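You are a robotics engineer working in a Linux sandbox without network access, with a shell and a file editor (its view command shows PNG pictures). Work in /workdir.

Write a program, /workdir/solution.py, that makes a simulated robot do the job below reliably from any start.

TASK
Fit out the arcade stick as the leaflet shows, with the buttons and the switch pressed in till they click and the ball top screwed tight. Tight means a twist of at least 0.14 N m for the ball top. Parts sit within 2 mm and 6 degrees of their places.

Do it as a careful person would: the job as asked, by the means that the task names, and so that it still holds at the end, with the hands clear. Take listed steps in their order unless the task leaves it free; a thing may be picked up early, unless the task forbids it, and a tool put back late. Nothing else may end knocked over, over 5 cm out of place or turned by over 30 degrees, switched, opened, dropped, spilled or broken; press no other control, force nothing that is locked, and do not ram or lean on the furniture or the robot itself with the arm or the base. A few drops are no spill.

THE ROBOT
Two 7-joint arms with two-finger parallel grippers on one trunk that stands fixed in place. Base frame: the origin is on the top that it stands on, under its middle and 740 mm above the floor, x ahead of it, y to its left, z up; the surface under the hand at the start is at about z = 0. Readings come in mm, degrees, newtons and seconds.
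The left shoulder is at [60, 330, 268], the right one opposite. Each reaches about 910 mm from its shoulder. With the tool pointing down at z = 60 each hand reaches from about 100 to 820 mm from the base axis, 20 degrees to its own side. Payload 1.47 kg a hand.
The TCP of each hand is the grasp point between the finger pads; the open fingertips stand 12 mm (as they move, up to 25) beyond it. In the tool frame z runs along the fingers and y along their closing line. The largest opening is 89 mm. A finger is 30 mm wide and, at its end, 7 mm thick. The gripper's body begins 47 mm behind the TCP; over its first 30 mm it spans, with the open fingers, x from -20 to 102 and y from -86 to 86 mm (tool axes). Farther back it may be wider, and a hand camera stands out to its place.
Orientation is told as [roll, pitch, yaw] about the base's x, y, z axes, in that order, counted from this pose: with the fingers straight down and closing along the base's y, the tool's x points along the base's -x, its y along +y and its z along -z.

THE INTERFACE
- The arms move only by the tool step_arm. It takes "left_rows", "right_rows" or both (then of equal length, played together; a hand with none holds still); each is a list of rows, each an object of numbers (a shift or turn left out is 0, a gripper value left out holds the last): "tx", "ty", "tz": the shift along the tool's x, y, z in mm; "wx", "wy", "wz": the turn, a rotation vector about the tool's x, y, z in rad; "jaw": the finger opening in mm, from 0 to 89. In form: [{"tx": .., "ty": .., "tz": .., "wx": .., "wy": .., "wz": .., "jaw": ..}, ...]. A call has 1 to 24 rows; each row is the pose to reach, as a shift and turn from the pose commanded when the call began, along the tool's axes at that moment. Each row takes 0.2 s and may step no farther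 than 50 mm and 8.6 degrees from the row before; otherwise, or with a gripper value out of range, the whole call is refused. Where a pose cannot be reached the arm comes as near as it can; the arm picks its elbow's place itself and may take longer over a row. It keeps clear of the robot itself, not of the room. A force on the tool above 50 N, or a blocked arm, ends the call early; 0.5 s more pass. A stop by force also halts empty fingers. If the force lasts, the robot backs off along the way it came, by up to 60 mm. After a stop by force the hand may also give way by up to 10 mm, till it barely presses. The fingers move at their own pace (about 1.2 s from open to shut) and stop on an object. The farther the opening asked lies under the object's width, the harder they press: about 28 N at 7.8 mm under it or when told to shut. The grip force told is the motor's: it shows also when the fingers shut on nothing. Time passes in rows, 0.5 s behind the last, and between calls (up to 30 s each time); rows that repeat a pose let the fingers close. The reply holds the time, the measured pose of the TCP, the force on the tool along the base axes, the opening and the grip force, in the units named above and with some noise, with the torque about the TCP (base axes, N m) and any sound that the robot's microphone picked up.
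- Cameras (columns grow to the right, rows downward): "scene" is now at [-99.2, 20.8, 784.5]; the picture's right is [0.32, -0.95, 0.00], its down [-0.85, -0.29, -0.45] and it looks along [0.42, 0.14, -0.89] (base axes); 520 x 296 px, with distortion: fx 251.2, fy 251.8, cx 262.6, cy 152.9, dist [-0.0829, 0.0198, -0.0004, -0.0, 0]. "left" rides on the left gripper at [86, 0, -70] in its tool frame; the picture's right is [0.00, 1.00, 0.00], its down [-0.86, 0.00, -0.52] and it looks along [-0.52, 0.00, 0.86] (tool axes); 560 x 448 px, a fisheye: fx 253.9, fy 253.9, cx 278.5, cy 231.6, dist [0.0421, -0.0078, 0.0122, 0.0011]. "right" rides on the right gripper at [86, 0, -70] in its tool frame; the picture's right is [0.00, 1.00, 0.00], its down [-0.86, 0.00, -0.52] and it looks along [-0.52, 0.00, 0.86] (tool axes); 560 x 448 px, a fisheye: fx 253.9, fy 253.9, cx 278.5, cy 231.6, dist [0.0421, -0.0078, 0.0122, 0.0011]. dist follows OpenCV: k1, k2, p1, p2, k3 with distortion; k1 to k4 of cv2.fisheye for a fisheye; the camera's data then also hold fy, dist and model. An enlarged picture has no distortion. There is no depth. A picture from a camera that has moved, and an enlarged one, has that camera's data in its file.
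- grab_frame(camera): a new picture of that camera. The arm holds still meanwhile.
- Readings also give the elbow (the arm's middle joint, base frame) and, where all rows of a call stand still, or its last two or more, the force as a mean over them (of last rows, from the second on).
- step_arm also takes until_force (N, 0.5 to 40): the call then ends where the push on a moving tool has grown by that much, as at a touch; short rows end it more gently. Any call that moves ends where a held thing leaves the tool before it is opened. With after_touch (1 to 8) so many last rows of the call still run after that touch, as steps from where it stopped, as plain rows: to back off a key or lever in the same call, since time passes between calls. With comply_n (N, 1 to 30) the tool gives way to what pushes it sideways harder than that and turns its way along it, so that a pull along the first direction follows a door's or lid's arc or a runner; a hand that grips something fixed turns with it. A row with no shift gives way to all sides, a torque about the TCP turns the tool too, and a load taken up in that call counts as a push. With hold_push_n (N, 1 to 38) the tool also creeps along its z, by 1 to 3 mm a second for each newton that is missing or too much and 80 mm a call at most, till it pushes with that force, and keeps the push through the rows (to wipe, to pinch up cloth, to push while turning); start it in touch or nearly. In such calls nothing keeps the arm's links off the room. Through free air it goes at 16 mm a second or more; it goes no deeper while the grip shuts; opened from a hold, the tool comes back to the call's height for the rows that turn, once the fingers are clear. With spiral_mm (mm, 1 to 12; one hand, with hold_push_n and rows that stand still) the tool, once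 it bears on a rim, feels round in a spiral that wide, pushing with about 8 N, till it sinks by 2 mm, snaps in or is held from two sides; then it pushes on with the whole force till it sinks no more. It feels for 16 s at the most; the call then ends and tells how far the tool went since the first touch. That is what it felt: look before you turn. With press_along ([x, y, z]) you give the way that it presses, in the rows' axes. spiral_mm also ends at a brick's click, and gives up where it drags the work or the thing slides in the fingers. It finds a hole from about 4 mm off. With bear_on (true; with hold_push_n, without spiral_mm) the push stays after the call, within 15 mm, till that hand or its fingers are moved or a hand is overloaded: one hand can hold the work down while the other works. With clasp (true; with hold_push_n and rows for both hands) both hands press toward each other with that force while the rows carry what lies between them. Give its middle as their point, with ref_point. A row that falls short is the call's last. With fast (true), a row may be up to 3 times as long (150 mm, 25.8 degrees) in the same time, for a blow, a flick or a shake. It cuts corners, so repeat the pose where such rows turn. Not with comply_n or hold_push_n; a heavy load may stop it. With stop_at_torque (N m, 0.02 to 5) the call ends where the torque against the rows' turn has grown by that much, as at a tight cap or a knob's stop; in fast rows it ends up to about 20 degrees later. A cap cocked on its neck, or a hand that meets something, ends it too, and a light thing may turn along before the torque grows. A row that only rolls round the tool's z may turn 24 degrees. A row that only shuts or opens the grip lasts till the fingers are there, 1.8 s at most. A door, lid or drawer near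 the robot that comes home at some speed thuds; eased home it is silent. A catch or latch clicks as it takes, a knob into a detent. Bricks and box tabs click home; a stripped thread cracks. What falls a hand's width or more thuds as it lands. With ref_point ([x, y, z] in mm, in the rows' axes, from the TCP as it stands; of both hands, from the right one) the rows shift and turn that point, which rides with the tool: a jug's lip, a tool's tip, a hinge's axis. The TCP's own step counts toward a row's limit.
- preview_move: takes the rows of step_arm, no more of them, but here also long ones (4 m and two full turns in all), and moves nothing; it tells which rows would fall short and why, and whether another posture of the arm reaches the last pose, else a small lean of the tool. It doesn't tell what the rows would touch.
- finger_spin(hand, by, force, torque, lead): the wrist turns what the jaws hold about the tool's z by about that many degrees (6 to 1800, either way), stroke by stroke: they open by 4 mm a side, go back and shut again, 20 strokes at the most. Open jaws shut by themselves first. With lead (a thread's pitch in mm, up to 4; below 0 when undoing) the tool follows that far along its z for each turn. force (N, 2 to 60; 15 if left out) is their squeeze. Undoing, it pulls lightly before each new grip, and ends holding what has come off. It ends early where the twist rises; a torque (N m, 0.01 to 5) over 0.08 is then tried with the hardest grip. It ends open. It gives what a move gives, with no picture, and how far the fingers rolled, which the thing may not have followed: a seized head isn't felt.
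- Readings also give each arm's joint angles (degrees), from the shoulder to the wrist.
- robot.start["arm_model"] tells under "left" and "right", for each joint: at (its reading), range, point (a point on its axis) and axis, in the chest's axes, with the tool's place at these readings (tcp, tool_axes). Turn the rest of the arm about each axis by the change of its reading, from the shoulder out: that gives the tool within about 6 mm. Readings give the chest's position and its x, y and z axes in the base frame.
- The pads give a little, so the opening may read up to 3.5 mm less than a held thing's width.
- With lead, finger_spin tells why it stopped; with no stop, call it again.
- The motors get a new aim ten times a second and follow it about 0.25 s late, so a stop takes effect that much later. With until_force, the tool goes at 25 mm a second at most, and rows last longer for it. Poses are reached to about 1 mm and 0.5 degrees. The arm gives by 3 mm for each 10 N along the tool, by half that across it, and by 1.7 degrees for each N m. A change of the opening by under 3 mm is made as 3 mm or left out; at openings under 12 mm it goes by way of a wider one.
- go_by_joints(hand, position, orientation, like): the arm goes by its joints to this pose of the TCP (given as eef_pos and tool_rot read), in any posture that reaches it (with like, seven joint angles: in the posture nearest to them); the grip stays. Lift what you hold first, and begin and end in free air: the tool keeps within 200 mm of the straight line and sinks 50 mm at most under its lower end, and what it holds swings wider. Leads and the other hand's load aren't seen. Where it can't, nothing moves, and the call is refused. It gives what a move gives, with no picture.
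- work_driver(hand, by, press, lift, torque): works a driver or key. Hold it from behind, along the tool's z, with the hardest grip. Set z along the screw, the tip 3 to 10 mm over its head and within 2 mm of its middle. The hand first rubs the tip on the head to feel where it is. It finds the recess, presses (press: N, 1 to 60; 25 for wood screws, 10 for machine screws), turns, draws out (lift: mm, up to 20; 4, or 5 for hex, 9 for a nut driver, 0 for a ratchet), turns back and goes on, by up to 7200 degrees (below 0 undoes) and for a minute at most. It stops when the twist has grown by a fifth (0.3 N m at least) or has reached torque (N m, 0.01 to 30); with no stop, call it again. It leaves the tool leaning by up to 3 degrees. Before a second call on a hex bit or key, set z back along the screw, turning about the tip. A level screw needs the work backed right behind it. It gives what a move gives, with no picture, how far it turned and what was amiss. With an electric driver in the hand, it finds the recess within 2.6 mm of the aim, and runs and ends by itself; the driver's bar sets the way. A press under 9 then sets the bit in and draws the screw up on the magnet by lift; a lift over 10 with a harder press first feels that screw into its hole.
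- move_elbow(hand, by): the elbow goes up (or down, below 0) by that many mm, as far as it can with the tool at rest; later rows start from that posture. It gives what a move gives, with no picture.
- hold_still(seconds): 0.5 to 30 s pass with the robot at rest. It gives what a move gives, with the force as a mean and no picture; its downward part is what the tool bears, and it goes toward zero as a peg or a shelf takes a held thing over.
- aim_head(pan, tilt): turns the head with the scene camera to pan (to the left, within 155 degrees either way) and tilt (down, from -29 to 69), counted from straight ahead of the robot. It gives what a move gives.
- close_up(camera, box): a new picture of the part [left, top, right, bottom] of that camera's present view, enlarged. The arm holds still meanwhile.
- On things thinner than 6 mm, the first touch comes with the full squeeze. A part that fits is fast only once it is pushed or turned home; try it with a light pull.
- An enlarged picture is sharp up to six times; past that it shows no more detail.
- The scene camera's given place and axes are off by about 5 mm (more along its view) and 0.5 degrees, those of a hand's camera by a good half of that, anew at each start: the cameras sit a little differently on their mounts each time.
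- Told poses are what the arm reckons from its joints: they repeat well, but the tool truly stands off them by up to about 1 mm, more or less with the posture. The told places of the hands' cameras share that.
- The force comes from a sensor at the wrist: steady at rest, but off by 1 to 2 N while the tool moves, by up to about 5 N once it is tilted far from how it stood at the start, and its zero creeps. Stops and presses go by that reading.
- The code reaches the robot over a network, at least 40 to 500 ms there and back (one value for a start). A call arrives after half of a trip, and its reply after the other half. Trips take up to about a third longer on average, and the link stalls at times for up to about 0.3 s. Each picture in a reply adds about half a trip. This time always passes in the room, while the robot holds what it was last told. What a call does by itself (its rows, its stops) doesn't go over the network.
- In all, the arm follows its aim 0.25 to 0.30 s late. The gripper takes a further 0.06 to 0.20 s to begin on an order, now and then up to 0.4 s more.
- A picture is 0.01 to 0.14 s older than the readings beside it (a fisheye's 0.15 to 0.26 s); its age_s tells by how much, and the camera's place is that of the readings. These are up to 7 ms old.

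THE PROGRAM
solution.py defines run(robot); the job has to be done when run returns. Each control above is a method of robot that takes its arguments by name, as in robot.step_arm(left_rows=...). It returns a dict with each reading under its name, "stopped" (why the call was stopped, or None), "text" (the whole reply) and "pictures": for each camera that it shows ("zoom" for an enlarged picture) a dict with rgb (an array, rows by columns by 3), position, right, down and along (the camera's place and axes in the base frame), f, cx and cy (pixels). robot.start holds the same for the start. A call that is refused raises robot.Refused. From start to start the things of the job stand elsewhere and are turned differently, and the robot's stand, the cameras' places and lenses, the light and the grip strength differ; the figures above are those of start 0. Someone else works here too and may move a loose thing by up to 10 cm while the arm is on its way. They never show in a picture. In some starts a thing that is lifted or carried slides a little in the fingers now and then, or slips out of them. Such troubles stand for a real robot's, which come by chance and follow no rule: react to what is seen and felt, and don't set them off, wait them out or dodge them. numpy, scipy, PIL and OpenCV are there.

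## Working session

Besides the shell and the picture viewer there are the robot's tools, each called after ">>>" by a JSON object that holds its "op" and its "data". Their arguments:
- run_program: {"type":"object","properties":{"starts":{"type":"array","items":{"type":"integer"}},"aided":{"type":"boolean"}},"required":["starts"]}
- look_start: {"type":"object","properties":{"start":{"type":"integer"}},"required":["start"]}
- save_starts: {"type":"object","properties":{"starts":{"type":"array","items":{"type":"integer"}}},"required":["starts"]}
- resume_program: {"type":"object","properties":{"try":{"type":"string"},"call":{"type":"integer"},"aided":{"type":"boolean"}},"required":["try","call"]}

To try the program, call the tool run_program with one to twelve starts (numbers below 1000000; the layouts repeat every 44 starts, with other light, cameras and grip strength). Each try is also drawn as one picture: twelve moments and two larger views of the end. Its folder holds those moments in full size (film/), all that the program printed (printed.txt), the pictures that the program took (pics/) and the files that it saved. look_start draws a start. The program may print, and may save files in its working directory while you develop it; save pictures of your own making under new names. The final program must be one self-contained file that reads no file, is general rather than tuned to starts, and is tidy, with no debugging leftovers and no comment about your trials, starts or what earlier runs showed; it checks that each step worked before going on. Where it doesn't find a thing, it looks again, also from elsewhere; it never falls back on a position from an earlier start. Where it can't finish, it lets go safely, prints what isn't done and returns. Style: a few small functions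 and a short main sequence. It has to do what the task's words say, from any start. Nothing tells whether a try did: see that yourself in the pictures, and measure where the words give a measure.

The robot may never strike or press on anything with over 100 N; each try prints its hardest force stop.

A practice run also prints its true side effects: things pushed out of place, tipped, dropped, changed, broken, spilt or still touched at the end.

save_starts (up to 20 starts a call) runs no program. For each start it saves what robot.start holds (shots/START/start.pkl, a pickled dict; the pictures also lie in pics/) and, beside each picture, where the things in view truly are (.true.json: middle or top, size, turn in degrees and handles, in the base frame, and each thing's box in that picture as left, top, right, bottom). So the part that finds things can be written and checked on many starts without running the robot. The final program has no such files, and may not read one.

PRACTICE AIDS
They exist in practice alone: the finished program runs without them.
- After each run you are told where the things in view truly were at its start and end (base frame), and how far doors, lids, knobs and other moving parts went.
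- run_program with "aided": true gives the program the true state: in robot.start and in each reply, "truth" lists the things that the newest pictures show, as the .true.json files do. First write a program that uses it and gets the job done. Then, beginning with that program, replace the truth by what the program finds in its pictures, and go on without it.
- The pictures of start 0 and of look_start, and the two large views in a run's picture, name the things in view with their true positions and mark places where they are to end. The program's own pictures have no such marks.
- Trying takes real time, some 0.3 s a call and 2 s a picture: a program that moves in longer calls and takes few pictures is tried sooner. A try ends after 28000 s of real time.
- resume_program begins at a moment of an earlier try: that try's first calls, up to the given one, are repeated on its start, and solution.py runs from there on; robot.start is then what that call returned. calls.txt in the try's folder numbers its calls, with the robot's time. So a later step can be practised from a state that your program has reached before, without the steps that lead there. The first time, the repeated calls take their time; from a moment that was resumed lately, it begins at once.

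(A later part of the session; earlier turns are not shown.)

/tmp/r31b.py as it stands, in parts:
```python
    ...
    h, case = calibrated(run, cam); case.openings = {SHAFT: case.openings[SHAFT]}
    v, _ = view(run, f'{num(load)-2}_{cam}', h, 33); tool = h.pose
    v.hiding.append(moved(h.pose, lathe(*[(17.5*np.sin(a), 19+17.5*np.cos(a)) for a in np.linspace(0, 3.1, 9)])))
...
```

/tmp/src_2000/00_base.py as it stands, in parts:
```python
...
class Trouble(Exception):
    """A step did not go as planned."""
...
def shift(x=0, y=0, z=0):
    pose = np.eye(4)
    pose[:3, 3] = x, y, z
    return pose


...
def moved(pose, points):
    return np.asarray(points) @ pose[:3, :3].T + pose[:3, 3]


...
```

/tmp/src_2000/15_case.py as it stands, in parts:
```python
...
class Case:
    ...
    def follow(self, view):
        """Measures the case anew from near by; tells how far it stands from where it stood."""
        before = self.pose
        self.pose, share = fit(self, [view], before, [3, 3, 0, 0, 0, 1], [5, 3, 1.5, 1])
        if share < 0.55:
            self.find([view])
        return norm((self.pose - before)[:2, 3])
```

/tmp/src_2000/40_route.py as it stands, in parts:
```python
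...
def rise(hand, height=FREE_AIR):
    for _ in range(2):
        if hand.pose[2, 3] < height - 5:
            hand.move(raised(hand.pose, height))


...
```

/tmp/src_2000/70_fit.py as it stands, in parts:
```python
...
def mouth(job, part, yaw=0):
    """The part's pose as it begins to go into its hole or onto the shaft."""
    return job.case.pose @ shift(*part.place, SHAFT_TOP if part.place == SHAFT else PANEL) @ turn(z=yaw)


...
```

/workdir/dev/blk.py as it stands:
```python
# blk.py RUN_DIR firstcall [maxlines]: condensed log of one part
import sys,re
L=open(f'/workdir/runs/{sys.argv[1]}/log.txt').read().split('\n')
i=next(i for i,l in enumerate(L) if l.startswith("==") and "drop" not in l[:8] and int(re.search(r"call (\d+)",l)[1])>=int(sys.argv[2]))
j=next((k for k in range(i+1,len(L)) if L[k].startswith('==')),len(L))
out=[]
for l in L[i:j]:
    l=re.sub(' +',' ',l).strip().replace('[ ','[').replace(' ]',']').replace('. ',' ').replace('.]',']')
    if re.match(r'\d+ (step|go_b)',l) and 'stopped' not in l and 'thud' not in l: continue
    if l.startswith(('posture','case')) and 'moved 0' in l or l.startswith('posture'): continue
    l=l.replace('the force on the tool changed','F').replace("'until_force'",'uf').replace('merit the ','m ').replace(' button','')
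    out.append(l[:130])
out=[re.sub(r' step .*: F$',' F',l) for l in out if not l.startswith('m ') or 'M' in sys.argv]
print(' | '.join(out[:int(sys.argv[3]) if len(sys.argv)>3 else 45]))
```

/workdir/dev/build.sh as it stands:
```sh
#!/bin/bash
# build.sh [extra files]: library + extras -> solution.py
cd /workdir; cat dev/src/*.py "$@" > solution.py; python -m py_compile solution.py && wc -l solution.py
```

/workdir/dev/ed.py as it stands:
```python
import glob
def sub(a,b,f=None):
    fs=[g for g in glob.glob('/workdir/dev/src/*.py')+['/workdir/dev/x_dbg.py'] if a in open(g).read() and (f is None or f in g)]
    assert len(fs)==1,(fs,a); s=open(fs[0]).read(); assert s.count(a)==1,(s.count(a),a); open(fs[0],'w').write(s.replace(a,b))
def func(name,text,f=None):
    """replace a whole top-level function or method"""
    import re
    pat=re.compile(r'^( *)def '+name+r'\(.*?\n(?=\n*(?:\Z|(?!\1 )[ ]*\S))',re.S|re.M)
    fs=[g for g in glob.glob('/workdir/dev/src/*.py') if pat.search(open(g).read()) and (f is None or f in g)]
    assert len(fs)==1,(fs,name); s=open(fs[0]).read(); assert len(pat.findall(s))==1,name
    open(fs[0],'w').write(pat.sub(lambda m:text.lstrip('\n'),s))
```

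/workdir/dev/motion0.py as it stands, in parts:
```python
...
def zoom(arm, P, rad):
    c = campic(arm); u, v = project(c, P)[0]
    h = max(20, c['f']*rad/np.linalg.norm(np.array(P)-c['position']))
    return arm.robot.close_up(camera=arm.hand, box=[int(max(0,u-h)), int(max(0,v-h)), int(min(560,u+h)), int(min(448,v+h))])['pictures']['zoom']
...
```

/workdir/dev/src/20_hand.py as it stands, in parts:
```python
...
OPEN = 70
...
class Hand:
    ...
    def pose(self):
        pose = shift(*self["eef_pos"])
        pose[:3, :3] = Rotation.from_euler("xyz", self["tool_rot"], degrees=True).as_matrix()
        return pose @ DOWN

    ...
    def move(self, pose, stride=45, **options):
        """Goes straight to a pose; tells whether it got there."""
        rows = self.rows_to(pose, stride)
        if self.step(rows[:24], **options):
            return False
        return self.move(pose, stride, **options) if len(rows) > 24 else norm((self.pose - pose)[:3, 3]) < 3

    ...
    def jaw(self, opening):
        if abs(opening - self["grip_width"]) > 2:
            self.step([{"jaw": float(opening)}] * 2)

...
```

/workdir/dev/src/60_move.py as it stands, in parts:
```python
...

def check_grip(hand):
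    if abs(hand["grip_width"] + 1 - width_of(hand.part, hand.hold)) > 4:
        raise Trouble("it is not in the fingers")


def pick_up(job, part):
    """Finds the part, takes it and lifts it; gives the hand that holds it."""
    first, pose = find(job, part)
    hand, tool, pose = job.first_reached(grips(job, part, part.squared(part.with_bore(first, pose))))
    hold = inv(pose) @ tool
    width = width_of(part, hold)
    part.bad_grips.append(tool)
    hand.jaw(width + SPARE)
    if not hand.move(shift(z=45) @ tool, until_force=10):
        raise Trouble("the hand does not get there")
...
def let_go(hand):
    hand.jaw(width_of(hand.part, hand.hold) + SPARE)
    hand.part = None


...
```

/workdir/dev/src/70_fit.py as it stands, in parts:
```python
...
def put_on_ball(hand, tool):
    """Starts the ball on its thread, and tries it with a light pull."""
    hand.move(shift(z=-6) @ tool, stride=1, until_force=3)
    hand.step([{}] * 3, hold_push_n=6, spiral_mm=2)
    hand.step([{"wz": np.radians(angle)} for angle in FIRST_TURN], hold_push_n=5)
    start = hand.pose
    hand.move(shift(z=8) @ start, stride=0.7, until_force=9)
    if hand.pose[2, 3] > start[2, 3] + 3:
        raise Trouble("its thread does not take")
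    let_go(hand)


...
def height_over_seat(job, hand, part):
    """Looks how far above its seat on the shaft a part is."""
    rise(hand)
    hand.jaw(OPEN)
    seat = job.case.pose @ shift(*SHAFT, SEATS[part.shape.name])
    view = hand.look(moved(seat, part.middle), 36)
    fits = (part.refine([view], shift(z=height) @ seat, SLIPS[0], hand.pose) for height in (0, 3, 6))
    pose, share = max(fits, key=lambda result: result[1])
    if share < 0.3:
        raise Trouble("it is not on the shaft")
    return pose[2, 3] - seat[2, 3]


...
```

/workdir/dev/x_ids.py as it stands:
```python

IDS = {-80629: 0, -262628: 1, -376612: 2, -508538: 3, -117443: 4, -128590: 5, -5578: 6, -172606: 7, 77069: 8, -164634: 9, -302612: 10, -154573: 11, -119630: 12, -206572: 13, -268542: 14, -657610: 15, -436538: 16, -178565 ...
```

```bash
cd /workdir && sed -i "s|    cam = \[c for c in.*|    wide = max((n for c in ('left', 'right') for n in names(run, c) if num(n) < num(load)), key=num); cam = wide.split('_')[1]|; s|f'{num(load)-2}_{cam}'|wide|" /tmp/r31b.py && python /tmp/r31b.py
```

```text
start20 right in hand [-1.91  0.39 21.04] 0.64 845_zoom [-2.36 -0.61  5.35] 1.00 855_zoom [-1.87 -1.05  0.27] 1.00
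start21 left in hand [-1.11 -0.13 18.54] 0.95 751_zoom [-1.57  0.82  5.11] 1.00 761_zoom [-1.39  0.57  0.  ] 1.00
start22 left in hand [-0.76 -0.35 18.23] 0.93 815_zoom [-1.17  1.48  4.92] 1.00 825_zoom [-1.36  1.57 -0.12] 1.00
start23 left in hand [-0.72  0.1  19.11] 0.91 752_zoom [-1.42  1.91  5.33] 1.00 762_zoom [-1.44  1.83  0.27] 1.00
start24 right in hand [-3.06  0.33 20.97] 0.80 734_zoom [-0.96 -0.3   5.39] 1.00 744_zoom [-0.14 -0.4   0.32] 0.99
start25 right in hand [-6.15  0.13 21.71] 0.78 930_zoom [-2.33 -0.3   5.28] 1.00 939_zoom [-1.85 -0.61  0.46] 0.99
start26 left in hand [-1.15  0.15 18.95] 0.93 891_zoom [-1.48  2.65  5.14] 0.99 901_zoom [-1.34  2.42 -0.17] 1.00
start27 right in hand [-1.4  -0.17 21.11] 0.76 880_zoom [-1.37 -0.43  5.4 ] 1.00 889_zoom [-0.72 -0.69  0.27] 0.98
start28 right in hand [-1.94  0.43 19.72] 0.86 769_zoom [-0.25 -0.13  5.32] 1.00 779_zoom [ 0.52 -0.47  0.47] 1.00
start29 left in hand [-1.01  0.17 19.6 ] 0.84 821_zoom [-0.23  0.78  5.2 ] 0.98 831_zoom [-0.64  0.14 -0.43] 1.00
start30 left in hand [-1.05  0.12 18.76] 0.90 751_zoom [-0.56  1.04  5.32] 1.00 761_zoom [-0.82  1.24  0.01] 1.00
start31 left in hand [-0.73  0.07 19.24] 0.89 912_zoom [-6.6   1.01  5.22] 1.00 921_zoom [-6.58  1.03 -0.23] 1.00
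```

```bash
cd /workdir && cp solution.py /tmp/solution_036.py && for r in runs/03[56]_start*; do n=$(grep -m1 -n finger_spin $r/calls.txt | cut -d: -f1); echo $r $(sed -n "$((n-13)),$((n-1))p" $r/calls.txt | awk '{if (p) printf "%s:%.1f ", $1, $2-p; p=$2}'); done; grep -h -B1 -A3 "'hold_push_n': 6, 'spiral_mm': 2" runs/031_start{6,11,13}/log.txt | cut -c1-230
cat > solution.py <<'EOF'
import numpy as np
def run(robot):
    def show(tag, r):
        print(tag, r['t'], r['left_eef_pos'], r['left_tool_rot'], 'F', r['left_contact_force'], 'T', r['left_ft_torque'], 'w', r['left_grip_width'], r['stopped'], r.get('heard'))
        for t in r.get('truth') or []:
            if t['name'] in ('ball top', 'dust washer', 'rocker switch'): print('     ', t['name'], t['centre'], t.get('tilt'))
    def look(tag): show(tag, robot.grab_frame(camera='scene')); show(tag, robot.grab_frame(camera='left'))
    show('start', robot.start); look('0')
    show('spiral', robot.step_arm(left_rows=[{}]*3, hold_push_n=6, spiral_mm=2)); look('1')
    show('turn', robot.step_arm(left_rows=[{'wz': np.radians(a)} for a in range(20, 201, 20)], hold_push_n=5)); look('2')
    show('pull', robot.step_arm(left_rows=[{'tz': -8*k/12} for k in range(1, 13)], until_force=9)); look('3')
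    show('open', robot.step_arm(left_rows=[{'jaw': 47}]*2)); look('4')
EOF
```

```text
runs/035_start20 732:1.1 733:1.6 734:2.4 735:17.2 736:2.6 737:2.7 738:1.4 739:0.9 740:1.4 741:1.0 742:0.1 743:2.0
runs/035_start21 668:1.2 669:1.6 670:2.5 671:13.0 672:2.6 673:2.6 674:1.5 675:1.0 676:1.6 677:1.1 678:0.1 679:2.2
runs/035_start22 725:1.4 726:1.5 727:2.4 728:17.0 729:2.6 730:1.8 731:1.4 732:0.8 733:1.4 734:1.1 735:0.1 736:2.1
runs/035_start23 677:1.2 678:1.7 679:2.4 680:17.3 681:2.7 682:2.0 683:1.9 684:0.8 685:1.7 686:1.1 687:0.1 688:2.2
runs/035_start24 650:1.1 651:1.5 652:2.4 653:17.2 654:2.7 655:3.0 656:1.8 657:0.9 658:1.4 659:1.1 660:0.1 661:2.3
runs/035_start25 787:1.2 788:1.6 789:2.6 790:17.2 791:2.7 792:2.8 793:1.5 794:0.8 795:1.5 796:1.1 797:0.2 798:2.2
runs/036_start26 812:1.2 813:1.6 814:2.3 815:17.1 816:2.7 817:2.6 818:1.4 819:0.8 820:1.4 821:1.0 822:0.1 823:2.0
runs/036_start27 788:1.5 789:1.8 790:2.6 791:17.4 792:2.8 793:2.6 794:1.6 795:1.0 796:1.6 797:1.3 798:0.3 799:2.3
runs/036_start28 697:1.5 698:1.7 699:2.4 700:6.5 701:2.8 702:3.0 703:1.4 704:1.0 705:2.1 706:1.3 707:0.3 708:2.3
runs/036_start29 748:1.1 749:1.6 750:2.4 751:4.9 752:2.7 753:2.7 754:1.4 755:0.8 756:1.4 757:1.1 758:0.1 759:2.0
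runs/036_start30 676:1.1 677:1.6 678:2.4 679:17.2 680:2.7 681:2.2 682:1.4 683:0.9 684:1.6 685:1.1 686:0.1 687:2.2
runs/036_start31 821:1.5 822:2.0 823:2.9 824:17.6 825:2.9 826:2.4 827:2.2 828:1.1 829:2.0 830:1.4 831:0.4 832:2.9
    1744 step {'until_force': 3} [227.5 208.8 124.9] F [-0.5  0.7 -0.3] w 34.0 stopped in row 8 (right hand): the force on the tool changed 
    1745 step {'hold_push_n': 6, 'spiral_mm': 2} [227.5 208.5 124.2] F [1.4 9.4 2.3] w 33.6  
    1746 step {'hold_push_n': 5} [228.1 207.9 123.5] F [1.2 5.6 3.9] w 33.6  
    1747 step {'until_force': 9} [228.  207.9 123.5] F [-0.3  1.2  0.3] w 33.6 stopped in row 9 (right hand): the force on the tool changed 
  seat 1752 5.2 shares ['1.00', '1.00', '1.00']
--
    1872 step {'until_force': 3} [328.9 208.  126.7] F [0.7 0.5 0.9] w 33.5 stopped in row 9 (left hand): the force on the tool changed  
    1873 step {'hold_push_n': 6, 'spiral_mm': 2} [327.1 208.1 125.5] F [1.1 0.  1.5] w 33.5 stopped in row 3 (left hand): it sank and bears again, or is 
    1874 step {'hold_push_n': 5} [327.6 208.6 124.6] F [2.6 2.3 3.3] w 33.5  
    1875 step {'until_force': 9} [327.6 208.6 124.6] F [1.6 0.3 1.1] w 33.5 stopped in row 7 (left hand): the force on the tool changed  
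  seat 1880 4.6 shares ['0.93', '0.89', '0.90']
--
    1391 step {'until_force': 3} [326.9 158.4 126.1] F [ 0.7  0.2 -0.1] w 34.7 stopped in row 10 (left hand): the force on the tool changed 
    1392 step {'hold_push_n': 6, 'spiral_mm': 2} [326.7 158.3 126.1] F [ 1.3 -0.7 -0.5] w 34.7 stopped in row 3 (left hand): it sank and bears again, or is 
    1393 step {'hold_push_n': 5} [326.8 158.2 125.5] F [-0.5  1.4  4.8] w 34.7  
    1394 step {'until_force': 9} [326.8 158.3 125.5] F [ 1.3 -0.3 -0.7] w 34.7 stopped in row 9 (left hand): the force on the tool changed  
  seat 1399 4.8 shares ['1.00', '1.00', '1.00']
```

>>> {"op": "resume_program", "data": {"try": "036_start31", "call": 823, "aided": true}}

```text
start 31: the program crashed; ended at 1720 s after 1 calls; force stops 0; side effects: stick ball is still touched; picture: runs/037_start31/film.png
truly, at the start (base frame, mm): shaft sleeve middle [377.0, 190.0, 16.0], turned -153.0 degrees; dust washer middle [224.0, 334.0, 13.0], turned 90.0 degrees; large arcade button middle [42.0, -142.0, 14.0], turned -56.0 degrees; large arcade button middle [54.0, 215.0, 14.0], turned 138.0 degrees; large arcade button middle [455.0, -135.0, 14.0], turned -40.0 degrees; large arcade button middle [273.0, 469.0, 14.0], turned 25.0 degrees; large arcade button middle [255.0, -143.0, 18.0], turned 136.0 degrees; large arcade button middle [96.0, 72.0, 14.0], turned -15.0 degrees; large arcade button middle [181.0, 391.0, 18.0], turned 93.0 degrees; large arcade button middle [109.0, 139.0, 14.0], turned 80.0 degrees; small arcade button middle [431.0, -208.0, 14.0], turned 57.0 degrees; small arcade button middle [81.0, 428.0, 14.0], turned -173.0 degrees; small arcade button middle [157.0, -231.0, 14.0], turned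 -20.0 degrees; rocker switch middle [168.0, -130.0, 12.0], turned -148.0 degrees; ball top middle [414.0, 460.0, 17.0], turned 5.0 degrees; leaflet middle [503.0, 122.0, 133.0], turned -90.0 degrees
truly, at the end (base frame, mm): shaft sleeve middle [228.0, 209.0, 68.0], turned 45.0 degrees; dust washer middle [228.0, 209.0, 56.0], turned 91.0 degrees; large arcade button middle [246.0, 119.0, 50.0], turned -13.0 degrees; large arcade button middle [213.0, 2.0, 50.0], turned -133.0 degrees; large arcade button middle [205.0, 119.0, 50.0], turned 50.0 degrees; large arcade button middle [254.0, 2.0, 50.0], turned -153.0 degrees; large arcade button middle [260.0, 41.0, 50.0], turned 33.0 degrees; large arcade button middle [219.0, 80.0, 50.0], turned 92.0 degrees; large arcade button middle [219.0, 41.0, 50.0], turned -115.0 degrees; large arcade button middle [260.0, 80.0, 50.0], turned -55.0 degrees; small arcade button middle [308.0, 21.0, 50.0], turned -52.0 degrees; small arcade button middle [308.0, 59.0, 50.0], turned 145.0 degrees; small arcade button middle [308.0, 97.0, 50.0], turned 26.0 degrees; rocker switch middle [306.0, 233.0, 51.0], turned -89.0 degrees; ball top middle [228.0, 209.0, 107.0], turned 36.0 degrees; arcade stick case middle [240.0, 121.0, 46.0], turned -90.0 degrees
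start 1718.9 [227.4, 208.7, 125.7] [-0.1, 0.0, -150.5] F [0.4, -0.7, -0.5] T [0.04, 0.14, 0.03] w 34.8 stopped in row 10 (left hand): the force on the tool changed by as much as was asked; the commanded pose now lies on the row's line, as far along as the tool got None
      dust washer [228.0, 209.0, 56.0] 0
      rocker switch [306.0, 233.0, 51.0] 0
      ball top [228.0, 209.0, 107.0] 0
Traceback (most recent call last):
  File "solution.py", line 8, in run
    show('start', robot.start); look('0')
                                ~~~~^^^^^
  File "solution.py", line 7, in look
    def look(tag): show(tag, robot.grab_frame(camera='scene')); show(tag, robot.grab_frame(camera='left'))
                   ~~~~^^^^^^^^^^^^^^^^^^^^^^^^^^^^^^^^^^^^^^^
  File "solution.py", line 4, in show
    print(tag, r['t'], r['left_eef_pos'], r['left_tool_rot'], 'F', r['left_contact_force'], 'T', r['left_ft_torque'], 'w', r['left_grip_width'], r['stopped'], r.get('heard'))
               ~^^^^^
KeyError: 't'
```

```bash
cd /workdir && cat > solution.py <<'EOF'
import numpy as np
def run(robot):
    def show(tag, r):
        print(tag, r['t'], r['left_eef_pos'], r['left_tool_rot'], 'F', r['left_contact_force'], 'T', r['left_ft_torque'], 'w', r['left_grip_width'], (r['stopped'] or '')[:70], r.get('heard'))
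        r = robot.grab_frame(camera='left')
        print('     ', [(t['name'][:6], t['centre'], t.get('tilt')) for t in r.get('truth') or [] if t['name'] in ('ball top', 'dust washer', 'rocker switch')])
    show('spiral', robot.step_arm(left_rows=[{}]*3, hold_push_n=6, spiral_mm=2))
    show('turn', robot.step_arm(left_rows=[{'wz': np.radians(a)} for a in range(20, 201, 20)], hold_push_n=5))
    show('pull', robot.step_arm(left_rows=[{'tz': -8*k/12} for k in range(1, 13)], until_force=9))
    show('open', robot.step_arm(left_rows=[{'jaw': 47}]*2))
EOF
```

```text
(no output)
```

>>> {"op": "resume_program", "data": {"try": "036_start31", "call": 823, "aided": true}}

```text
start 31: the program ran to its end; ended at 1733 s after 8 calls; force stops 0; side effects: none; picture: runs/038_start31/film.png
truly, at the start (base frame, mm): shaft sleeve middle [377.0, 190.0, 16.0], turned -153.0 degrees; dust washer middle [224.0, 334.0, 13.0], turned 90.0 degrees; large arcade button middle [42.0, -142.0, 14.0], turned -56.0 degrees; large arcade button middle [54.0, 215.0, 14.0], turned 138.0 degrees; large arcade button middle [455.0, -135.0, 14.0], turned -40.0 degrees; large arcade button middle [273.0, 469.0, 14.0], turned 25.0 degrees; large arcade button middle [255.0, -143.0, 18.0], turned 136.0 degrees; large arcade button middle [96.0, 72.0, 14.0], turned -15.0 degrees; large arcade button middle [181.0, 391.0, 18.0], turned 93.0 degrees; large arcade button middle [109.0, 139.0, 14.0], turned 80.0 degrees; small arcade button middle [431.0, -208.0, 14.0], turned 57.0 degrees; small arcade button middle [81.0, 428.0, 14.0], turned -173.0 degrees; small arcade button middle [157.0, -231.0, 14.0], turned -20.0 degrees; rocker switch middle [168.0, -130.0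, 12.0], turned -148.0 degrees; ball top middle [414.0, 460.0, 17.0], turned 5.0 degrees; leaflet middle [503.0, 122.0, 133.0], turned -90.0 degrees
truly, at the end (base frame, mm): shaft sleeve middle [228.0, 209.0, 68.0], turned 45.0 degrees; dust washer middle [228.0, 209.0, 56.0], turned 91.0 degrees; large arcade button middle [246.0, 119.0, 50.0], turned -13.0 degrees; large arcade button middle [213.0, 2.0, 50.0], turned -133.0 degrees; large arcade button middle [205.0, 119.0, 50.0], turned 50.0 degrees; large arcade button middle [254.0, 2.0, 50.0], turned -153.0 degrees; large arcade button middle [260.0, 41.0, 50.0], turned 33.0 degrees; large arcade button middle [219.0, 80.0, 50.0], turned 92.0 degrees; large arcade button middle [219.0, 41.0, 50.0], turned -115.0 degrees; large arcade button middle [260.0, 80.0, 50.0], turned -55.0 degrees; small arcade button middle [308.0, 21.0, 50.0], turned -52.0 degrees; small arcade button middle [308.0, 59.0, 50.0], turned 145.0 degrees; small arcade button middle [308.0, 97.0, 50.0], turned 26.0 degrees; ball top middle [228.0, 209.0, 106.0], turned -164.0 degrees; arcade stick case middle [240.0, 121.0, 46.0], turned -90.0 degrees; kitting tray middle [252.0, 365.0, 9.0], turned -90.0 degrees
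spiral 1722.8 [227.3, 208.6, 125.6] [0.1, 0.3, -150.5] F [0.6, 0.0, -0.6] T [0.07, 0.09, 0.02] w 34.8 stopped in row 3 (left hand): it sank and bears again, or is held from None
      [('dust w', [228.0, 209.0, 56.0], 0), ('rocker', [306.0, 233.0, 51.0], 0), ('ball t', [228.0, 209.0, 107.0], 0)]
turn 1726.4 [227.5, 208.7, 125.0] [0.1, -0.1, 9.1] F [-0.9, 0.5, 2.7] T [0.03, 0.1, 0.04] w 34.8  None
      [('dust w', [228.0, 209.0, 56.0], 0), ('ball t', [228.0, 209.0, 106.0], 0)]
pull 1729.6 [227.5, 208.8, 125.0] [0.1, -0.1, 9.4] F [0.6, -0.2, -0.6] T [0.04, 0.08, -0.01] w 34.8 stopped in row 8 (left hand): the force on the tool changed by as much None
      [('dust w', [228.0, 209.0, 56.0], 0), ('ball t', [228.0, 209.0, 106.0], 0)]
open 1732.0 [227.5, 208.8, 124.9] [0.1, -0.1, 9.4] F [0.7, 0.1, -0.7] T [-0.02, 0.09, 0.02] w 46.8  None
      [('dust w', [228.0, 209.0, 56.0], 0), ('ball t', [228.0, 209.0, 106.0], 0)]
```

```bash
cd /workdir && cp /tmp/solution_036.py solution.py && python - <<'EOF'
import numpy as np, cv2, glob, re, json
from PIL import Image
ims=[]
for run,k in (('036_start26',12),('036_start27',18)):
    Z=sorted(glob.glob(f'/workdir/runs/{run}/pics/*zoom.png'), key=lambda s:int(re.findall(r'/(\d+)_z',s)[0]))[-k-2:-2]
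    for z in Z:
        im=cv2.resize(np.array(Image.open(z).convert('RGB')),(215,215)); cv2.putText(im,run[-2:]+':'+re.findall(r'/(\d+)_z',z)[0],(4,16),0,.5,(255,255,0),1); ims.append(im)
Image.fromarray(np.vstack([np.hstack(ims[i:i+6]) for i in range(0,30,6)])).save('/tmp/m.png')
EOF
```

```text
(no output)
```

View /tmp/m.png

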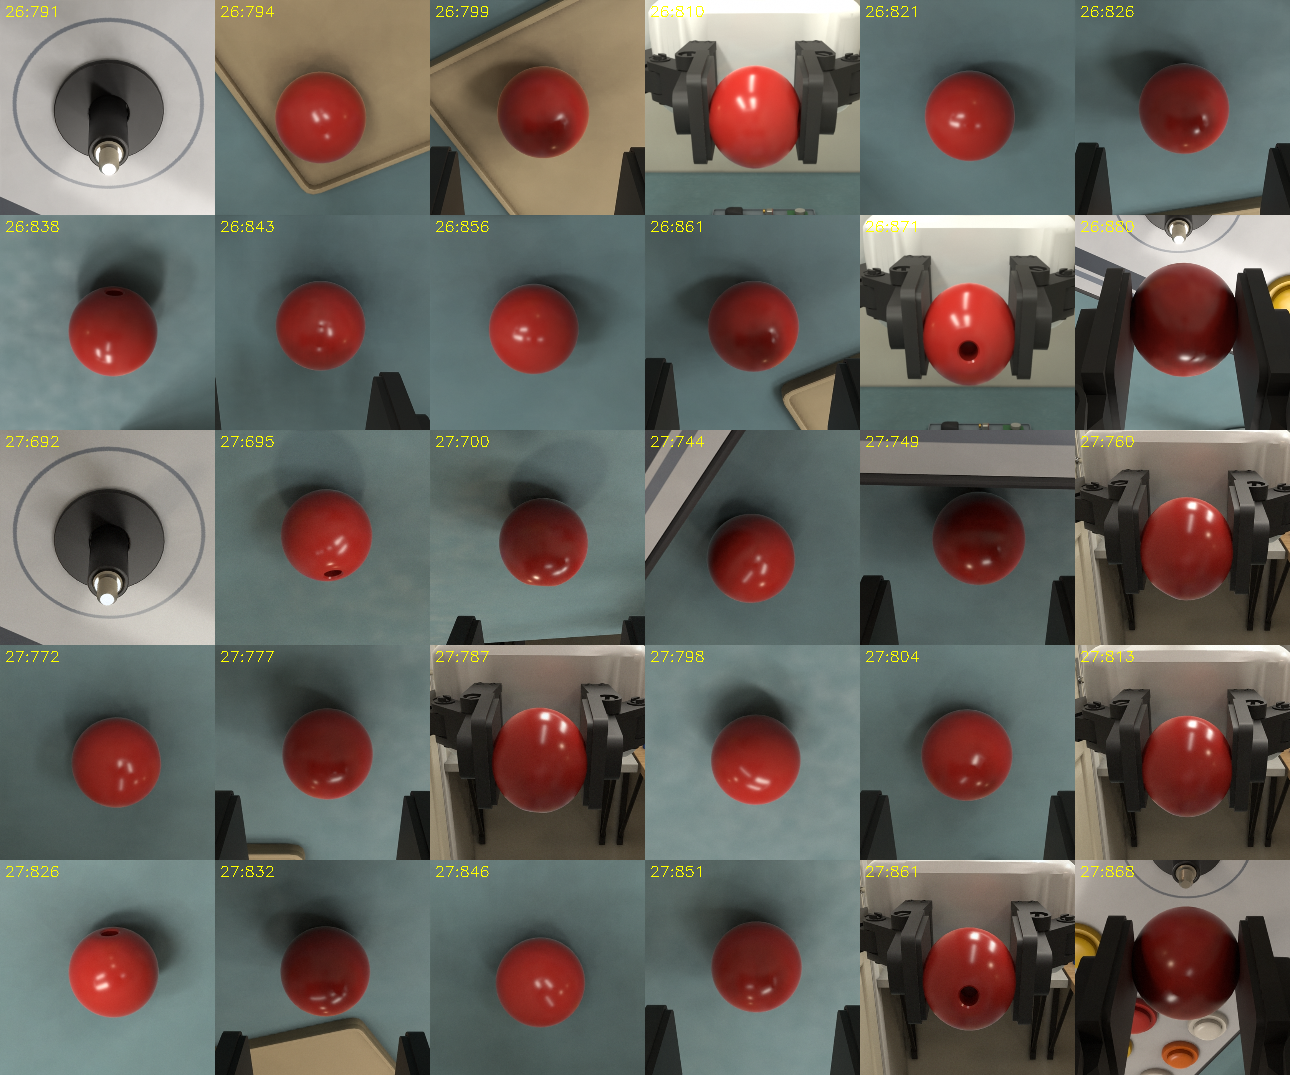

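```bash
cd /workdir && python - <<'EOF'
import sys; sys.path.insert(0,'/workdir/dev')
from ed import *
sub('''def pick_up(job, part):
''', '''def is_fast(hand):
    """Tries with a light pull whether the held part is fast where it is."""
    start = hand.pose
    hand.move(shift(z=8) @ start, stride=0.7, until_force=9)
    return hand.pose[2, 3] < start[2, 3] + 3


def pick_up(job, part):
''')
sub('''    check_grip(hand)
    rise(hand)
    check_grip(hand)
    part.bad_grips.pop()
''', '''    check_grip(hand)
    if norm((moved(seen, part.middle) - mouth(job, part)[:3, 3])[:2]) < 15 and is_fast(hand):
        let_go(hand)
        part.offered_by = hand
        raise Trouble("it is in its place already")
    rise(hand)
    check_grip(hand)
    part.bad_grips.pop()
''')
sub('''    start = hand.pose
    hand.move(shift(z=8) @ start, stride=0.7, until_force=9)
    if hand.pose[2, 3] > start[2, 3] + 3:
        raise Trouble("its thread does not take")
''', '''    if not is_fast(hand):
        raise Trouble("its thread does not take")
''')
sub('''    """Looks how far above its seat on the shaft a part is."""
    rise(hand)
    hand.jaw(OPEN)
''', '''    """Looks how far above its seat on the shaft a part is; putting it on may have shifted the case."""
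    rise(hand)
    hand.jaw(OPEN)
    job.case.follow(hand.look())
''')
EOF
cat > dev/x_cfg.py <<'EOF'

class _All(dict):
    def __contains__(s, k): return True
    def __missing__(s, k): return [0]
CFG = _All()
BUDGET = 500
DROP, SEED = (0, 1), 1
EOF
dev/build.sh dev/x_ids.py dev/x_cfg.py dev/x_dbg.py
```

```text
1555 solution.py
```

>>> {"op": "run_program", "data": {"starts": [22,25,29,30], "aided": true}}

```text
start 22: the program ran to its end; ended at 360 s after 219 calls; force stops 0; side effects: none; picture: runs/039_start22/film.png
truly, at the start (base frame, mm): shaft sleeve middle [145.0, 213.0, 16.0], turned -114.0 degrees; dust washer middle [324.0, 234.0, 13.0], turned 90.0 degrees; large arcade button middle [434.0, -347.0, 14.0], turned -104.0 degrees; large arcade button middle [489.0, 104.0, 14.0], turned -141.0 degrees; large arcade button middle [479.0, -49.0, 14.0], turned -48.0 degrees; large arcade button middle [496.0, 282.0, 14.0], turned 58.0 degrees; large arcade button middle [517.0, -208.0, 14.0], turned -64.0 degrees; large arcade button middle [426.0, -206.0, 18.0], turned -170.0 degrees; large arcade button middle [188.0, 322.0, 14.0], turned 60.0 degrees; large arcade button middle [271.0, -340.0, 14.0], turned 160.0 degrees; small arcade button middle [136.0, 8.0, 14.0], turned 80.0 degrees; small arcade button middle [429.0, 235.0, 18.0], turned -115.0 degrees; small arcade button middle [369.0, -307.0, 14.0], turned -171.0 degrees; rocker switch middle [474.0, -120.0, 8.0], turned -155.0 degrees; ball top middle [196.0, 389.0, 17.0], turned -147.0 degrees; arcade stick case middle [340.0, 20.0, 46.0], turned -90.0 degrees
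truly, at the end (base frame, mm): dust washer middle [324.0, 234.0, 13.0], turned 90.0 degrees; large arcade button middle [434.0, -347.0, 14.0], turned -104.0 degrees; large arcade button middle [489.0, 104.0, 14.0], turned -141.0 degrees; large arcade button middle [479.0, -49.0, 14.0], turned -48.0 degrees; large arcade button middle [496.0, 282.0, 14.0], turned 58.0 degrees; large arcade button middle [517.0, -208.0, 14.0], turned -64.0 degrees; large arcade button middle [426.0, -206.0, 18.0], turned -170.0 degrees; large arcade button middle [188.0, 322.0, 14.0], turned 60.0 degrees; large arcade button middle [271.0, -340.0, 14.0], turned 160.0 degrees; small arcade button middle [136.0, 8.0, 14.0], turned 80.0 degrees; small arcade button middle [429.0, 235.0, 18.0], turned -115.0 degrees; small arcade button middle [369.0, -307.0, 14.0], turned -171.0 degrees; rocker switch middle [406.0, 132.0, 51.0], turned -90.0 degrees; ball top middle [196.0, 389.0, 17.0], turned -147.0 degrees
the purple switch: it is not as it first seemed
The stick is fitted out.

start 25: the program ran to its end; ended at 263 s after 150 calls; force stops 0; side effects: none; picture: runs/039_start25/film.png
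truly, at the start (base frame, mm): dust washer middle [329.0, 127.0, 13.0], turned 92.0 degrees; large arcade button middle [138.0, -242.0, 14.0], turned -130.0 degrees; large arcade button middle [194.0, -60.0, 14.0], turned -56.0 degrees; large arcade button middle [473.0, -108.0, 14.0], turned 66.0 degrees; large arcade button middle [525.0, 306.0, 14.0], turned -129.0 degrees; large arcade button middle [176.0, -305.0, 14.0], turned 171.0 degrees; large arcade button middle [203.0, -421.0, 14.0], turned 82.0 degrees; large arcade button middle [161.0, 15.0, 14.0], turned 176.0 degrees; large arcade button middle [320.0, -461.0, 14.0], turned 148.0 degrees; small arcade button middle [445.0, -457.0, 14.0], turned 118.0 degrees; small arcade button middle [84.0, 198.0, 14.0], turned -38.0 degrees; small arcade button middle [280.0, -320.0, 18.0], turned -117.0 degrees; rocker switch middle [590.0, -333.0, 8.0], turned 150.0 degrees; ball top middle [524.0, 205.0, 17.0], turned 88.0 degrees; leaflet middle [621.0, -43.0, 133.0], turned -89.0 degrees; kitting tray middle [352.0, -325.0, 4.0], turned -90.0 degrees
truly, at the end (base frame, mm): shaft sleeve middle [145.0, 159.0, 16.0], turned -140.0 degrees; dust washer middle [329.0, 127.0, 13.0], turned 92.0 degrees; large arcade button middle [138.0, -242.0, 14.0], turned -130.0 degrees; large arcade button middle [194.0, -60.0, 14.0], turned -56.0 degrees; large arcade button middle [473.0, -108.0, 14.0], turned 66.0 degrees; large arcade button middle [525.0, 306.0, 14.0], turned -129.0 degrees; large arcade button middle [176.0, -305.0, 14.0], turned 171.0 degrees; large arcade button middle [203.0, -421.0, 14.0], turned 82.0 degrees; large arcade button middle [161.0, 15.0, 14.0], turned 176.0 degrees; large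 arcade button middle [320.0, -461.0, 14.0], turned 148.0 degrees; small arcade button middle [445.0, -457.0, 14.0], turned 118.0 degrees; small arcade button middle [84.0, 198.0, 14.0], turned -38.0 degrees; small arcade button middle [280.0, -320.0, 18.0], turned -117.0 degrees; rocker switch middle [406.0, 32.0, 51.0], turned -90.0 degrees; ball top middle [524.0, 205.0, 17.0], turned 88.0 degrees
The stick is fitted out.

start 29: the program ran to its end; ended at 295 s after 167 calls; force stops 0; side effects: none; picture: runs/039_start29/film.png
truly, at the start (base frame, mm): shaft sleeve middle [445.0, 252.0, 20.0], turned 64.0 degrees; dust washer middle [324.0, 234.0, 13.0], turned 90.0 degrees; large arcade button middle [95.0, -150.0, 14.0], turned 36.0 degrees; large arcade button middle [174.0, 138.0, 14.0], turned 161.0 degrees; large arcade button middle [206.0, -113.0, 14.0], turned -52.0 degrees; large arcade button middle [236.0, 369.0, 14.0], turned 157.0 degrees; large arcade button middle [480.0, -74.0, 14.0], turned -34.0 degrees; large arcade button middle [407.0, -238.0, 18.0], turned -53.0 degrees; large arcade button middle [487.0, 162.0, 14.0], turned -62.0 degrees; large arcade button middle [298.0, -332.0, 14.0], turned -69.0 degrees; small arcade button middle [362.0, -339.0, 14.0], turned -103.0 degrees; small arcade button middle [455.0, 359.0, 14.0], turned -151.0 degrees; small arcade button middle [183.0, -186.0, 14.0], turned 174.0 degrees; rocker switch middle [597.0, -271.0, 8.0], turned -127.0 degrees; ball top middle [191.0, -9.0, 17.0], turned 117.0 degrees; arcade stick case middle [340.0, 20.0, 46.0], turned -90.0 degrees
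truly, at the end (base frame, mm): shaft sleeve middle [445.0, 252.0, 20.0], turned 64.0 degrees; dust washer middle [324.0, 234.0, 13.0], turned 90.0 degrees; large arcade button middle [95.0, -150.0, 14.0], turned 36.0 degrees; large arcade button middle [174.0, 138.0, 14.0], turned 161.0 degrees; large arcade button middle [206.0, -113.0, 14.0], turned -52.0 degrees; large arcade button middle [236.0, 369.0, 14.0], turned 157.0 degrees; large arcade button middle [480.0, -74.0, 14.0], turned -34.0 degrees; large arcade button middle [407.0, -238.0, 18.0], turned -53.0 degrees; large arcade button middle [487.0, 162.0, 14.0], turned -62.0 degrees; large arcade button middle [298.0, -332.0, 14.0], turned -69.0 degrees; small arcade button middle [362.0, -339.0, 14.0], turned -103.0 degrees; small arcade button middle [455.0, 359.0, 14.0], turned -151.0 degrees; small arcade button middle [183.0, -186.0, 14.0], turned 174.0 degrees; rocker switch middle [406.0, 132.0, 51.0], turned 90.0 degrees; ball top middle [191.0, -9.0, 17.0], turned 117.0 degrees
the purple switch: no hand gets there
the purple switch: no hand gets there
the purple switch: no hand gets there
the purple switch: no hand gets there
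The stick is fitted out.

start 30: the program ran to its end; ended at 287 s after 160 calls; force stops 0; side effects: none; picture: runs/039_start30/film.png
truly, at the start (base frame, mm): shaft sleeve middle [222.0, 252.0, 16.0], turned -43.0 degrees; dust washer middle [324.0, 234.0, 13.0], turned 90.0 degrees; large arcade button middle [483.0, 4.0, 14.0], turned -61.0 degrees; large arcade button middle [569.0, 366.0, 14.0], turned 152.0 degrees; large arcade button middle [394.0, -238.0, 18.0], turned -163.0 degrees; large arcade button middle [371.0, 359.0, 14.0], turned 141.0 degrees; large arcade button middle [454.0, -185.0, 18.0], turned 149.0 degrees; large arcade button middle [315.0, -250.0, 18.0], turned -163.0 degrees; large arcade button middle [133.0, 229.0, 14.0], turned 173.0 degrees; large arcade button middle [193.0, -204.0, 14.0], turned 125.0 degrees; small arcade button middle [576.0, -231.0, 14.0], turned 156.0 degrees; small arcade button middle [473.0, 60.0, 14.0], turned -40.0 degrees; small arcade button middle [118.0, -237.0, 14.0], turned 158.0 degrees; rocker switch middle [134.0, -78.0, 8.0], turned 97.0 degrees; ball top middle [437.0, 368.0, 17.0], turned 91.0 degrees; kitting tray middle [362.0, -218.0, 4.0], turned -90.0 degrees
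truly, at the end (base frame, mm): shaft sleeve middle [222.0, 252.0, 16.0], turned -43.0 degrees; dust washer middle [324.0, 234.0, 13.0], turned 90.0 degrees; large arcade button middle [483.0, 4.0, 14.0], turned -61.0 degrees; large arcade button middle [569.0, 366.0, 14.0], turned 152.0 degrees; large arcade button middle [394.0, -238.0, 18.0], turned -163.0 degrees; large arcade button middle [371.0, 359.0, 14.0], turned 141.0 degrees; large arcade button middle [454.0, -185.0, 18.0], turned 149.0 degrees; large arcade button middle [315.0, -250.0, 18.0], turned -163.0 degrees; large arcade button middle [133.0, 229.0, 14.0], turned 173.0 degrees; large arcade button middle [193.0, -204.0, 14.0], turned 125.0 degrees; small arcade button middle [576.0, -231.0, 14.0], turned 156.0 degrees; small arcade button middle [473.0, 60.0, 14.0], turned -40.0 degrees; small arcade button middle [118.0, -237.0, 14.0], turned 158.0 degrees; rocker switch middle [406.0, 132.0, 51.0], turned -90.0 degrees; ball top middle [437.0, 368.0, 17.0], turned 91.0 degrees
The stick is fitted out.
```

```bash
cd /workdir && for s in 22 25 29 30; do echo "--- $s"; python dev/blk.py 039_start$s 0 60 M | cut -c1-2600; done; python - <<'EOF'
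import numpy as np, cv2, glob, re, json
from PIL import Image
ims=[]
for run in ('035_start22','035_start25','036_start30','036_start31'):
    Z=sorted(glob.glob(f'/workdir/runs/{run}/pics/*zoom.png'), key=lambda s:int(re.findall(r'/(\d+)_z',s)[0]))[:8]
    for z in Z:
        im=cv2.resize(np.array(Image.open(z).convert('RGB')),(165,165)); cv2.putText(im,run[-2:]+':'+re.findall(r'/(\d+)_z',z)[0],(4,16),0,.5,(255,255,0),1); ims.append(im)
Image.fromarray(np.vstack([np.hstack(ims[i:i+8]) for i in range(0,32,8)])).save('/tmp/m.png')
EOF
```

```text
--- 22
== the purple switch call 71 t=103 | m purple switch 0.81 | inspect 79 [474 -122 2] right [477.7 -129.8 7.5] t83.9 | ! 84 confirm it is not as it first seemed | m purple switch 0.33 | inspect 89 [473.1 -119.8 2] None | survey 132 [339.7 21 0] t0.0 | m purple switch 0.79 | inspect 140 [514 -158 2] right [518.7 -163.4 5.7] t83.8 | confirm 145 [518.4 -164 6.5] t83.7 moved [-0.3 -0.6 0.9] err [-0.3 0.9 -0.2] tilt 84 | picked 149 right hold [-22.8 -0.2 30.4] t135.1 lean 39 w 22.0 | ~ swing 150 right it found no way [37 16 2 114 -41 68 124] -> [45 -2 0 139 56 47 -116] [292.9 51.1 154.9] | ~ swing 151 right it found no way [37 16 2 114 -41 68 124] -> [43 -10 0 135 48 56 -105] [292.9 51.2 230] | ~ swing 153 right it found no way [37 10 2 110 -38 76 118] -> [45 -2 0 139 56 47 -116] [292.9 51.1 154.9] | 158 F | m purple switch 0.84 | inspect 164 [284.6 65.9 55] right [278.5 74 64.4] t84.5 | confirm 169 [277.7 75.7 62.4] t84.6 moved [-0.7 1.7 -2.1] err [-0.7 0.3 0.4] tilt 84 | picked 173 right hold [-19.6 -0.1 34.3] t145.3 lean 50 w 22.0 | ~ swing 174 right it found no way [36 0 2 139 66 56 -129] -> [79 -13 0 155 60 7 111] [176.1 84.4 155] | 178 step {uf: 2.5} [176.3 84.7 34.9] F [0.1 -0.1 -0.1] w 22.0 stopped in row 10 (right hand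): the force on the tool change | m purple switch 0.86 | inspect 184 [176 104 0] right [174.8 105.7 -0.3] t2.0 | confirm 194 [176.4 104.8 1.8] t1.3 moved [1.9 -1.2 2.1] err [0.2 -0.1 1.8] tilt 0 | picked 198 left hold [-0.9 -0 40.3] t179.6 lean 0 w 19.2 | load 203 foot moved [-0 0.4 1.1] turn [0 0 -0] err [-0.2 0.7 -0.1] tilt 5 | 206 F | 207 step {'hold_push_n': 8, 'spiral_mm': 4} [406.6 133.3 83.7] F [-1.1 -0.4 3.8] w 16.0 stopped in row 3 (left hand): it sank and  | 212 F | touch 0.3 | ! short 214 left [405.8 131.8 155] [405.2 133.1 147.1] | calls 219 cpu 29 wall 516 | 
--- 25
== the purple switch call 70 t=108 | m purple switch 0.82 | inspect 78 [590 -334 2] right [583.7 -342.2 8.1] t84.0 | confirm 83 [583.9 -341.2 6.6] t85.3 moved [0.1 1.1 -1.5] err [-0.6 1.3 -0.6] tilt 84 | picked 87 right hold [-24 0.1 6.2] t55.0 lean 40 w 22.0 | 92 F | m purple switch 0.87 | inspect 98 [389.1 -30.1 55] right [389.5 -40.4 62.3] t85.1 | confirm 108 [389.7 -40.7 62.1] t85.9 moved [0.2 -0.3 -0.2] err [0.4 0.3 -0.1] tilt 84 | picked 112 left hold [-19.1 0.1 34] t145.0 lean 51 w 22.4 | 116 F | m purple switch 0.86 | inspect 122 [440 272 0] left [439.5 271.9 -0.8] t1.9 | confirm 127 [439.7 271.6 -0.4] t2.0 moved [0.4 -0.6 0.4] err [-0.4 -0.1 -0.4] tilt 0 | picked 131 left hold [0.2 -0 38.5] t179.4 lean 1 w 16.0 | load 136 foot moved [0 0.1 0] turn [-0 0 -0] err [-0.2 -0.7 -0.2] tilt 0 | 143 F | touch 0.1 | ! short 145 left [405.6 31.5 155] [405 31.3 146.6] | calls 150 cpu 19 wall 363 | 
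--- 29
== the purple switch call 71 t=104 | m purple switch 0.90 | inspect 79 [600 -272 2] right [606 -277.2 6.3] t83.5 | ! 79 pick_up no hand gets there | m purple switch 0.93 | inspect 83 [597.2 -270.6 2] right [604.6 -276.3 9.6] t82.3 | ! 83 pick_up no hand gets there | m purple switch 0.80 | inspect 88 [595.8 -269.9 2] right [606 -278.2 6.7] t84.3 | ! 88 pick_up no hand gets there | m purple switch 0.87 | inspect 91 [597.2 -271.6 2] right [605.8 -277.6 7] t84.2 | ! 91 pick_up no hand gets there | m purple switch 0.98 | inspect 95 [597.1 -270.9 2] right [606.7 -278.3 10.4] t84.6 | confirm 101 [605.5 -278.7 6.9] t84.1 moved [-1.3 -0.3 -3.6] err [-0.1 -0.9 0] tilt 84 | picked 105 right hold [6.1 22.5 11.1] t90.2 lean 20 w 21.9 | 110 step {uf: 2.5} [383.9 71.7 86.1] F [-0.3 -0.5 0.4] w 21.9 stopped in row 10 (right hand): the force on the tool change | m purple switch 0.82 | inspect 116 [390 70.5 55] right [384.9 60.7 61.9] t83.9 | confirm 125 [384.9 60.8 61.8] t85.8 moved [0 0.1 -0.1] err [-0.6 -0.7 -0.4] tilt 84 | picked 129 left hold [-21.9 0 31.4] t135.1 lean 41 w 21.9 | 133 F | m purple switch 0.82 | inspect 139 [560 272 0] left [561 272.7 -0.7] t1.9 | confirm 144 [560.6 273 0.4] t1.2 moved [-0.7 0.5 1.1] err [0.7 -0.2 0.4] tilt 0 | picked 148 left hold [-0.1 0.4 38.1] t179.6 lean 0 w 15.9 | load 153 foot moved [-0 0.5 0.1] turn [0 -0 -0] err [0.9 -0.2 -0.1] tilt 0 | 160 F | touch 0.3 | ! short 162 left [407.2 132.2 155] [406.2 133 146.8] | calls 167 cpu 24 wall 422 | 
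--- 30
== the purple switch call 71 t=102 | m purple switch 0.90 | inspect 75 [130 -78 2] left [123.4 -80.1 6.2] t84.1 | confirm 80 [123.6 -79.4 6.8] t84.4 moved [0.2 0.7 0.7] err [0.5 -0 -0.1] tilt 84 | picked 84 left hold [-24.9 -0.1 24.4] t119.7 lean 24 w 22.1 | 87 F | m purple switch 0.83 | inspect 93 [176 8 0] left [174.7 -3.5 6.1] t85.1 | confirm 98 [175.6 -3.4 7.5] t84.9 moved [0.9 0.2 1.4] err [0.4 -0.4 0.4] tilt 84 | picked 102 left hold [-20.7 -0.1 22] t105.2 lean 10 w 22.3 | 105 F | m purple switch 0.92 | inspect 111 [152 80 0] left [146.4 70.4 7] t84.6 | confirm 116 [146.2 70.4 6.7] t84.9 moved [-0.2 -0 -0.3] err [-0.1 -0.2 -0.3] tilt 84 | picked 120 left hold [-21.5 0.1 31.6] t134.8 lean 40 w 22.1 | 123 F | m purple switch 0.75 | inspect 129 [488 176 0] left [488.2 175.3 -1] t2.3 | confirm 135 [488 176.2 0.6] t1.6 moved [-0.2 1.4 1.6] err [0.1 -0 0.6] tilt 0 | picked 139 left hold [-0 0 38.2] t179.8 lean 0 w 16.1 | load 144 foot moved [-0 0.2 0.8] turn [-0 0 0] err [0.4 -0.2 0.1] tilt 0 | 147 F | 148 step {'hold_push_n': 8, 'spiral_mm': 4} [405.7 132.4 80.1] F [-0.4 0.2 1.2] w 16.1 stopped in row 3 (left hand): it sank and b | 153 F | touch 0.2 | ! short 155 left [406.8 131.7 155] [405.1 132.7 146.7] | calls 160 cpu 24 wall 413 | 
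```

View /tmp/m.png

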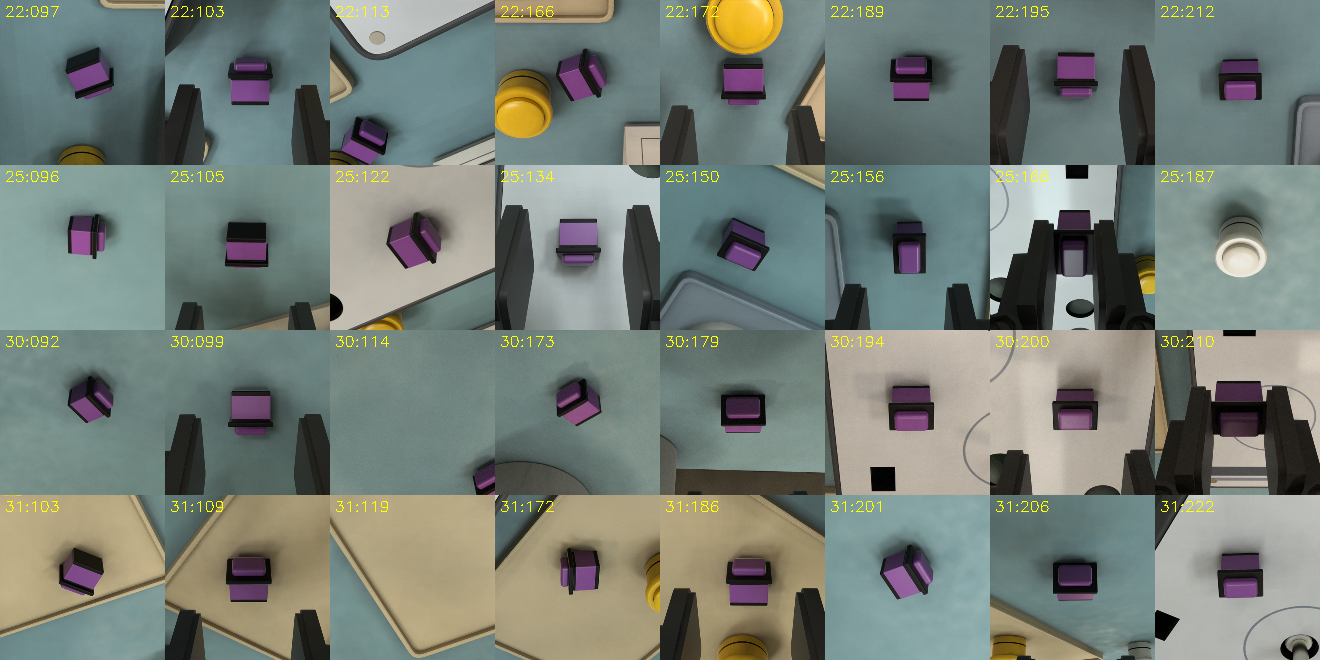

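```bash
cd /workdir && python dev/t_grip.py 039_start29:79 039_start29:83 039_start29:95
```

```text
039_start29:79 the purple switch [ 597.25 -270.59    7.54] axis [-0.79  0.6   0.11] {'crowd': 144} []
039_start29:83 the purple switch [ 595.78 -269.87   11.07] axis [-0.8   0.58  0.13] {'crowd': 144} []
039_start29:95 the purple switch [ 598.   -271.72   11.47] axis [-0.79  0.6   0.09] {'ok': 8, 'solve': 8, 'crowd': 184} [(1049, 'right', 20, 90), (1084, 'right', 35, 90), (1112, 'right', 50, 90)]
```

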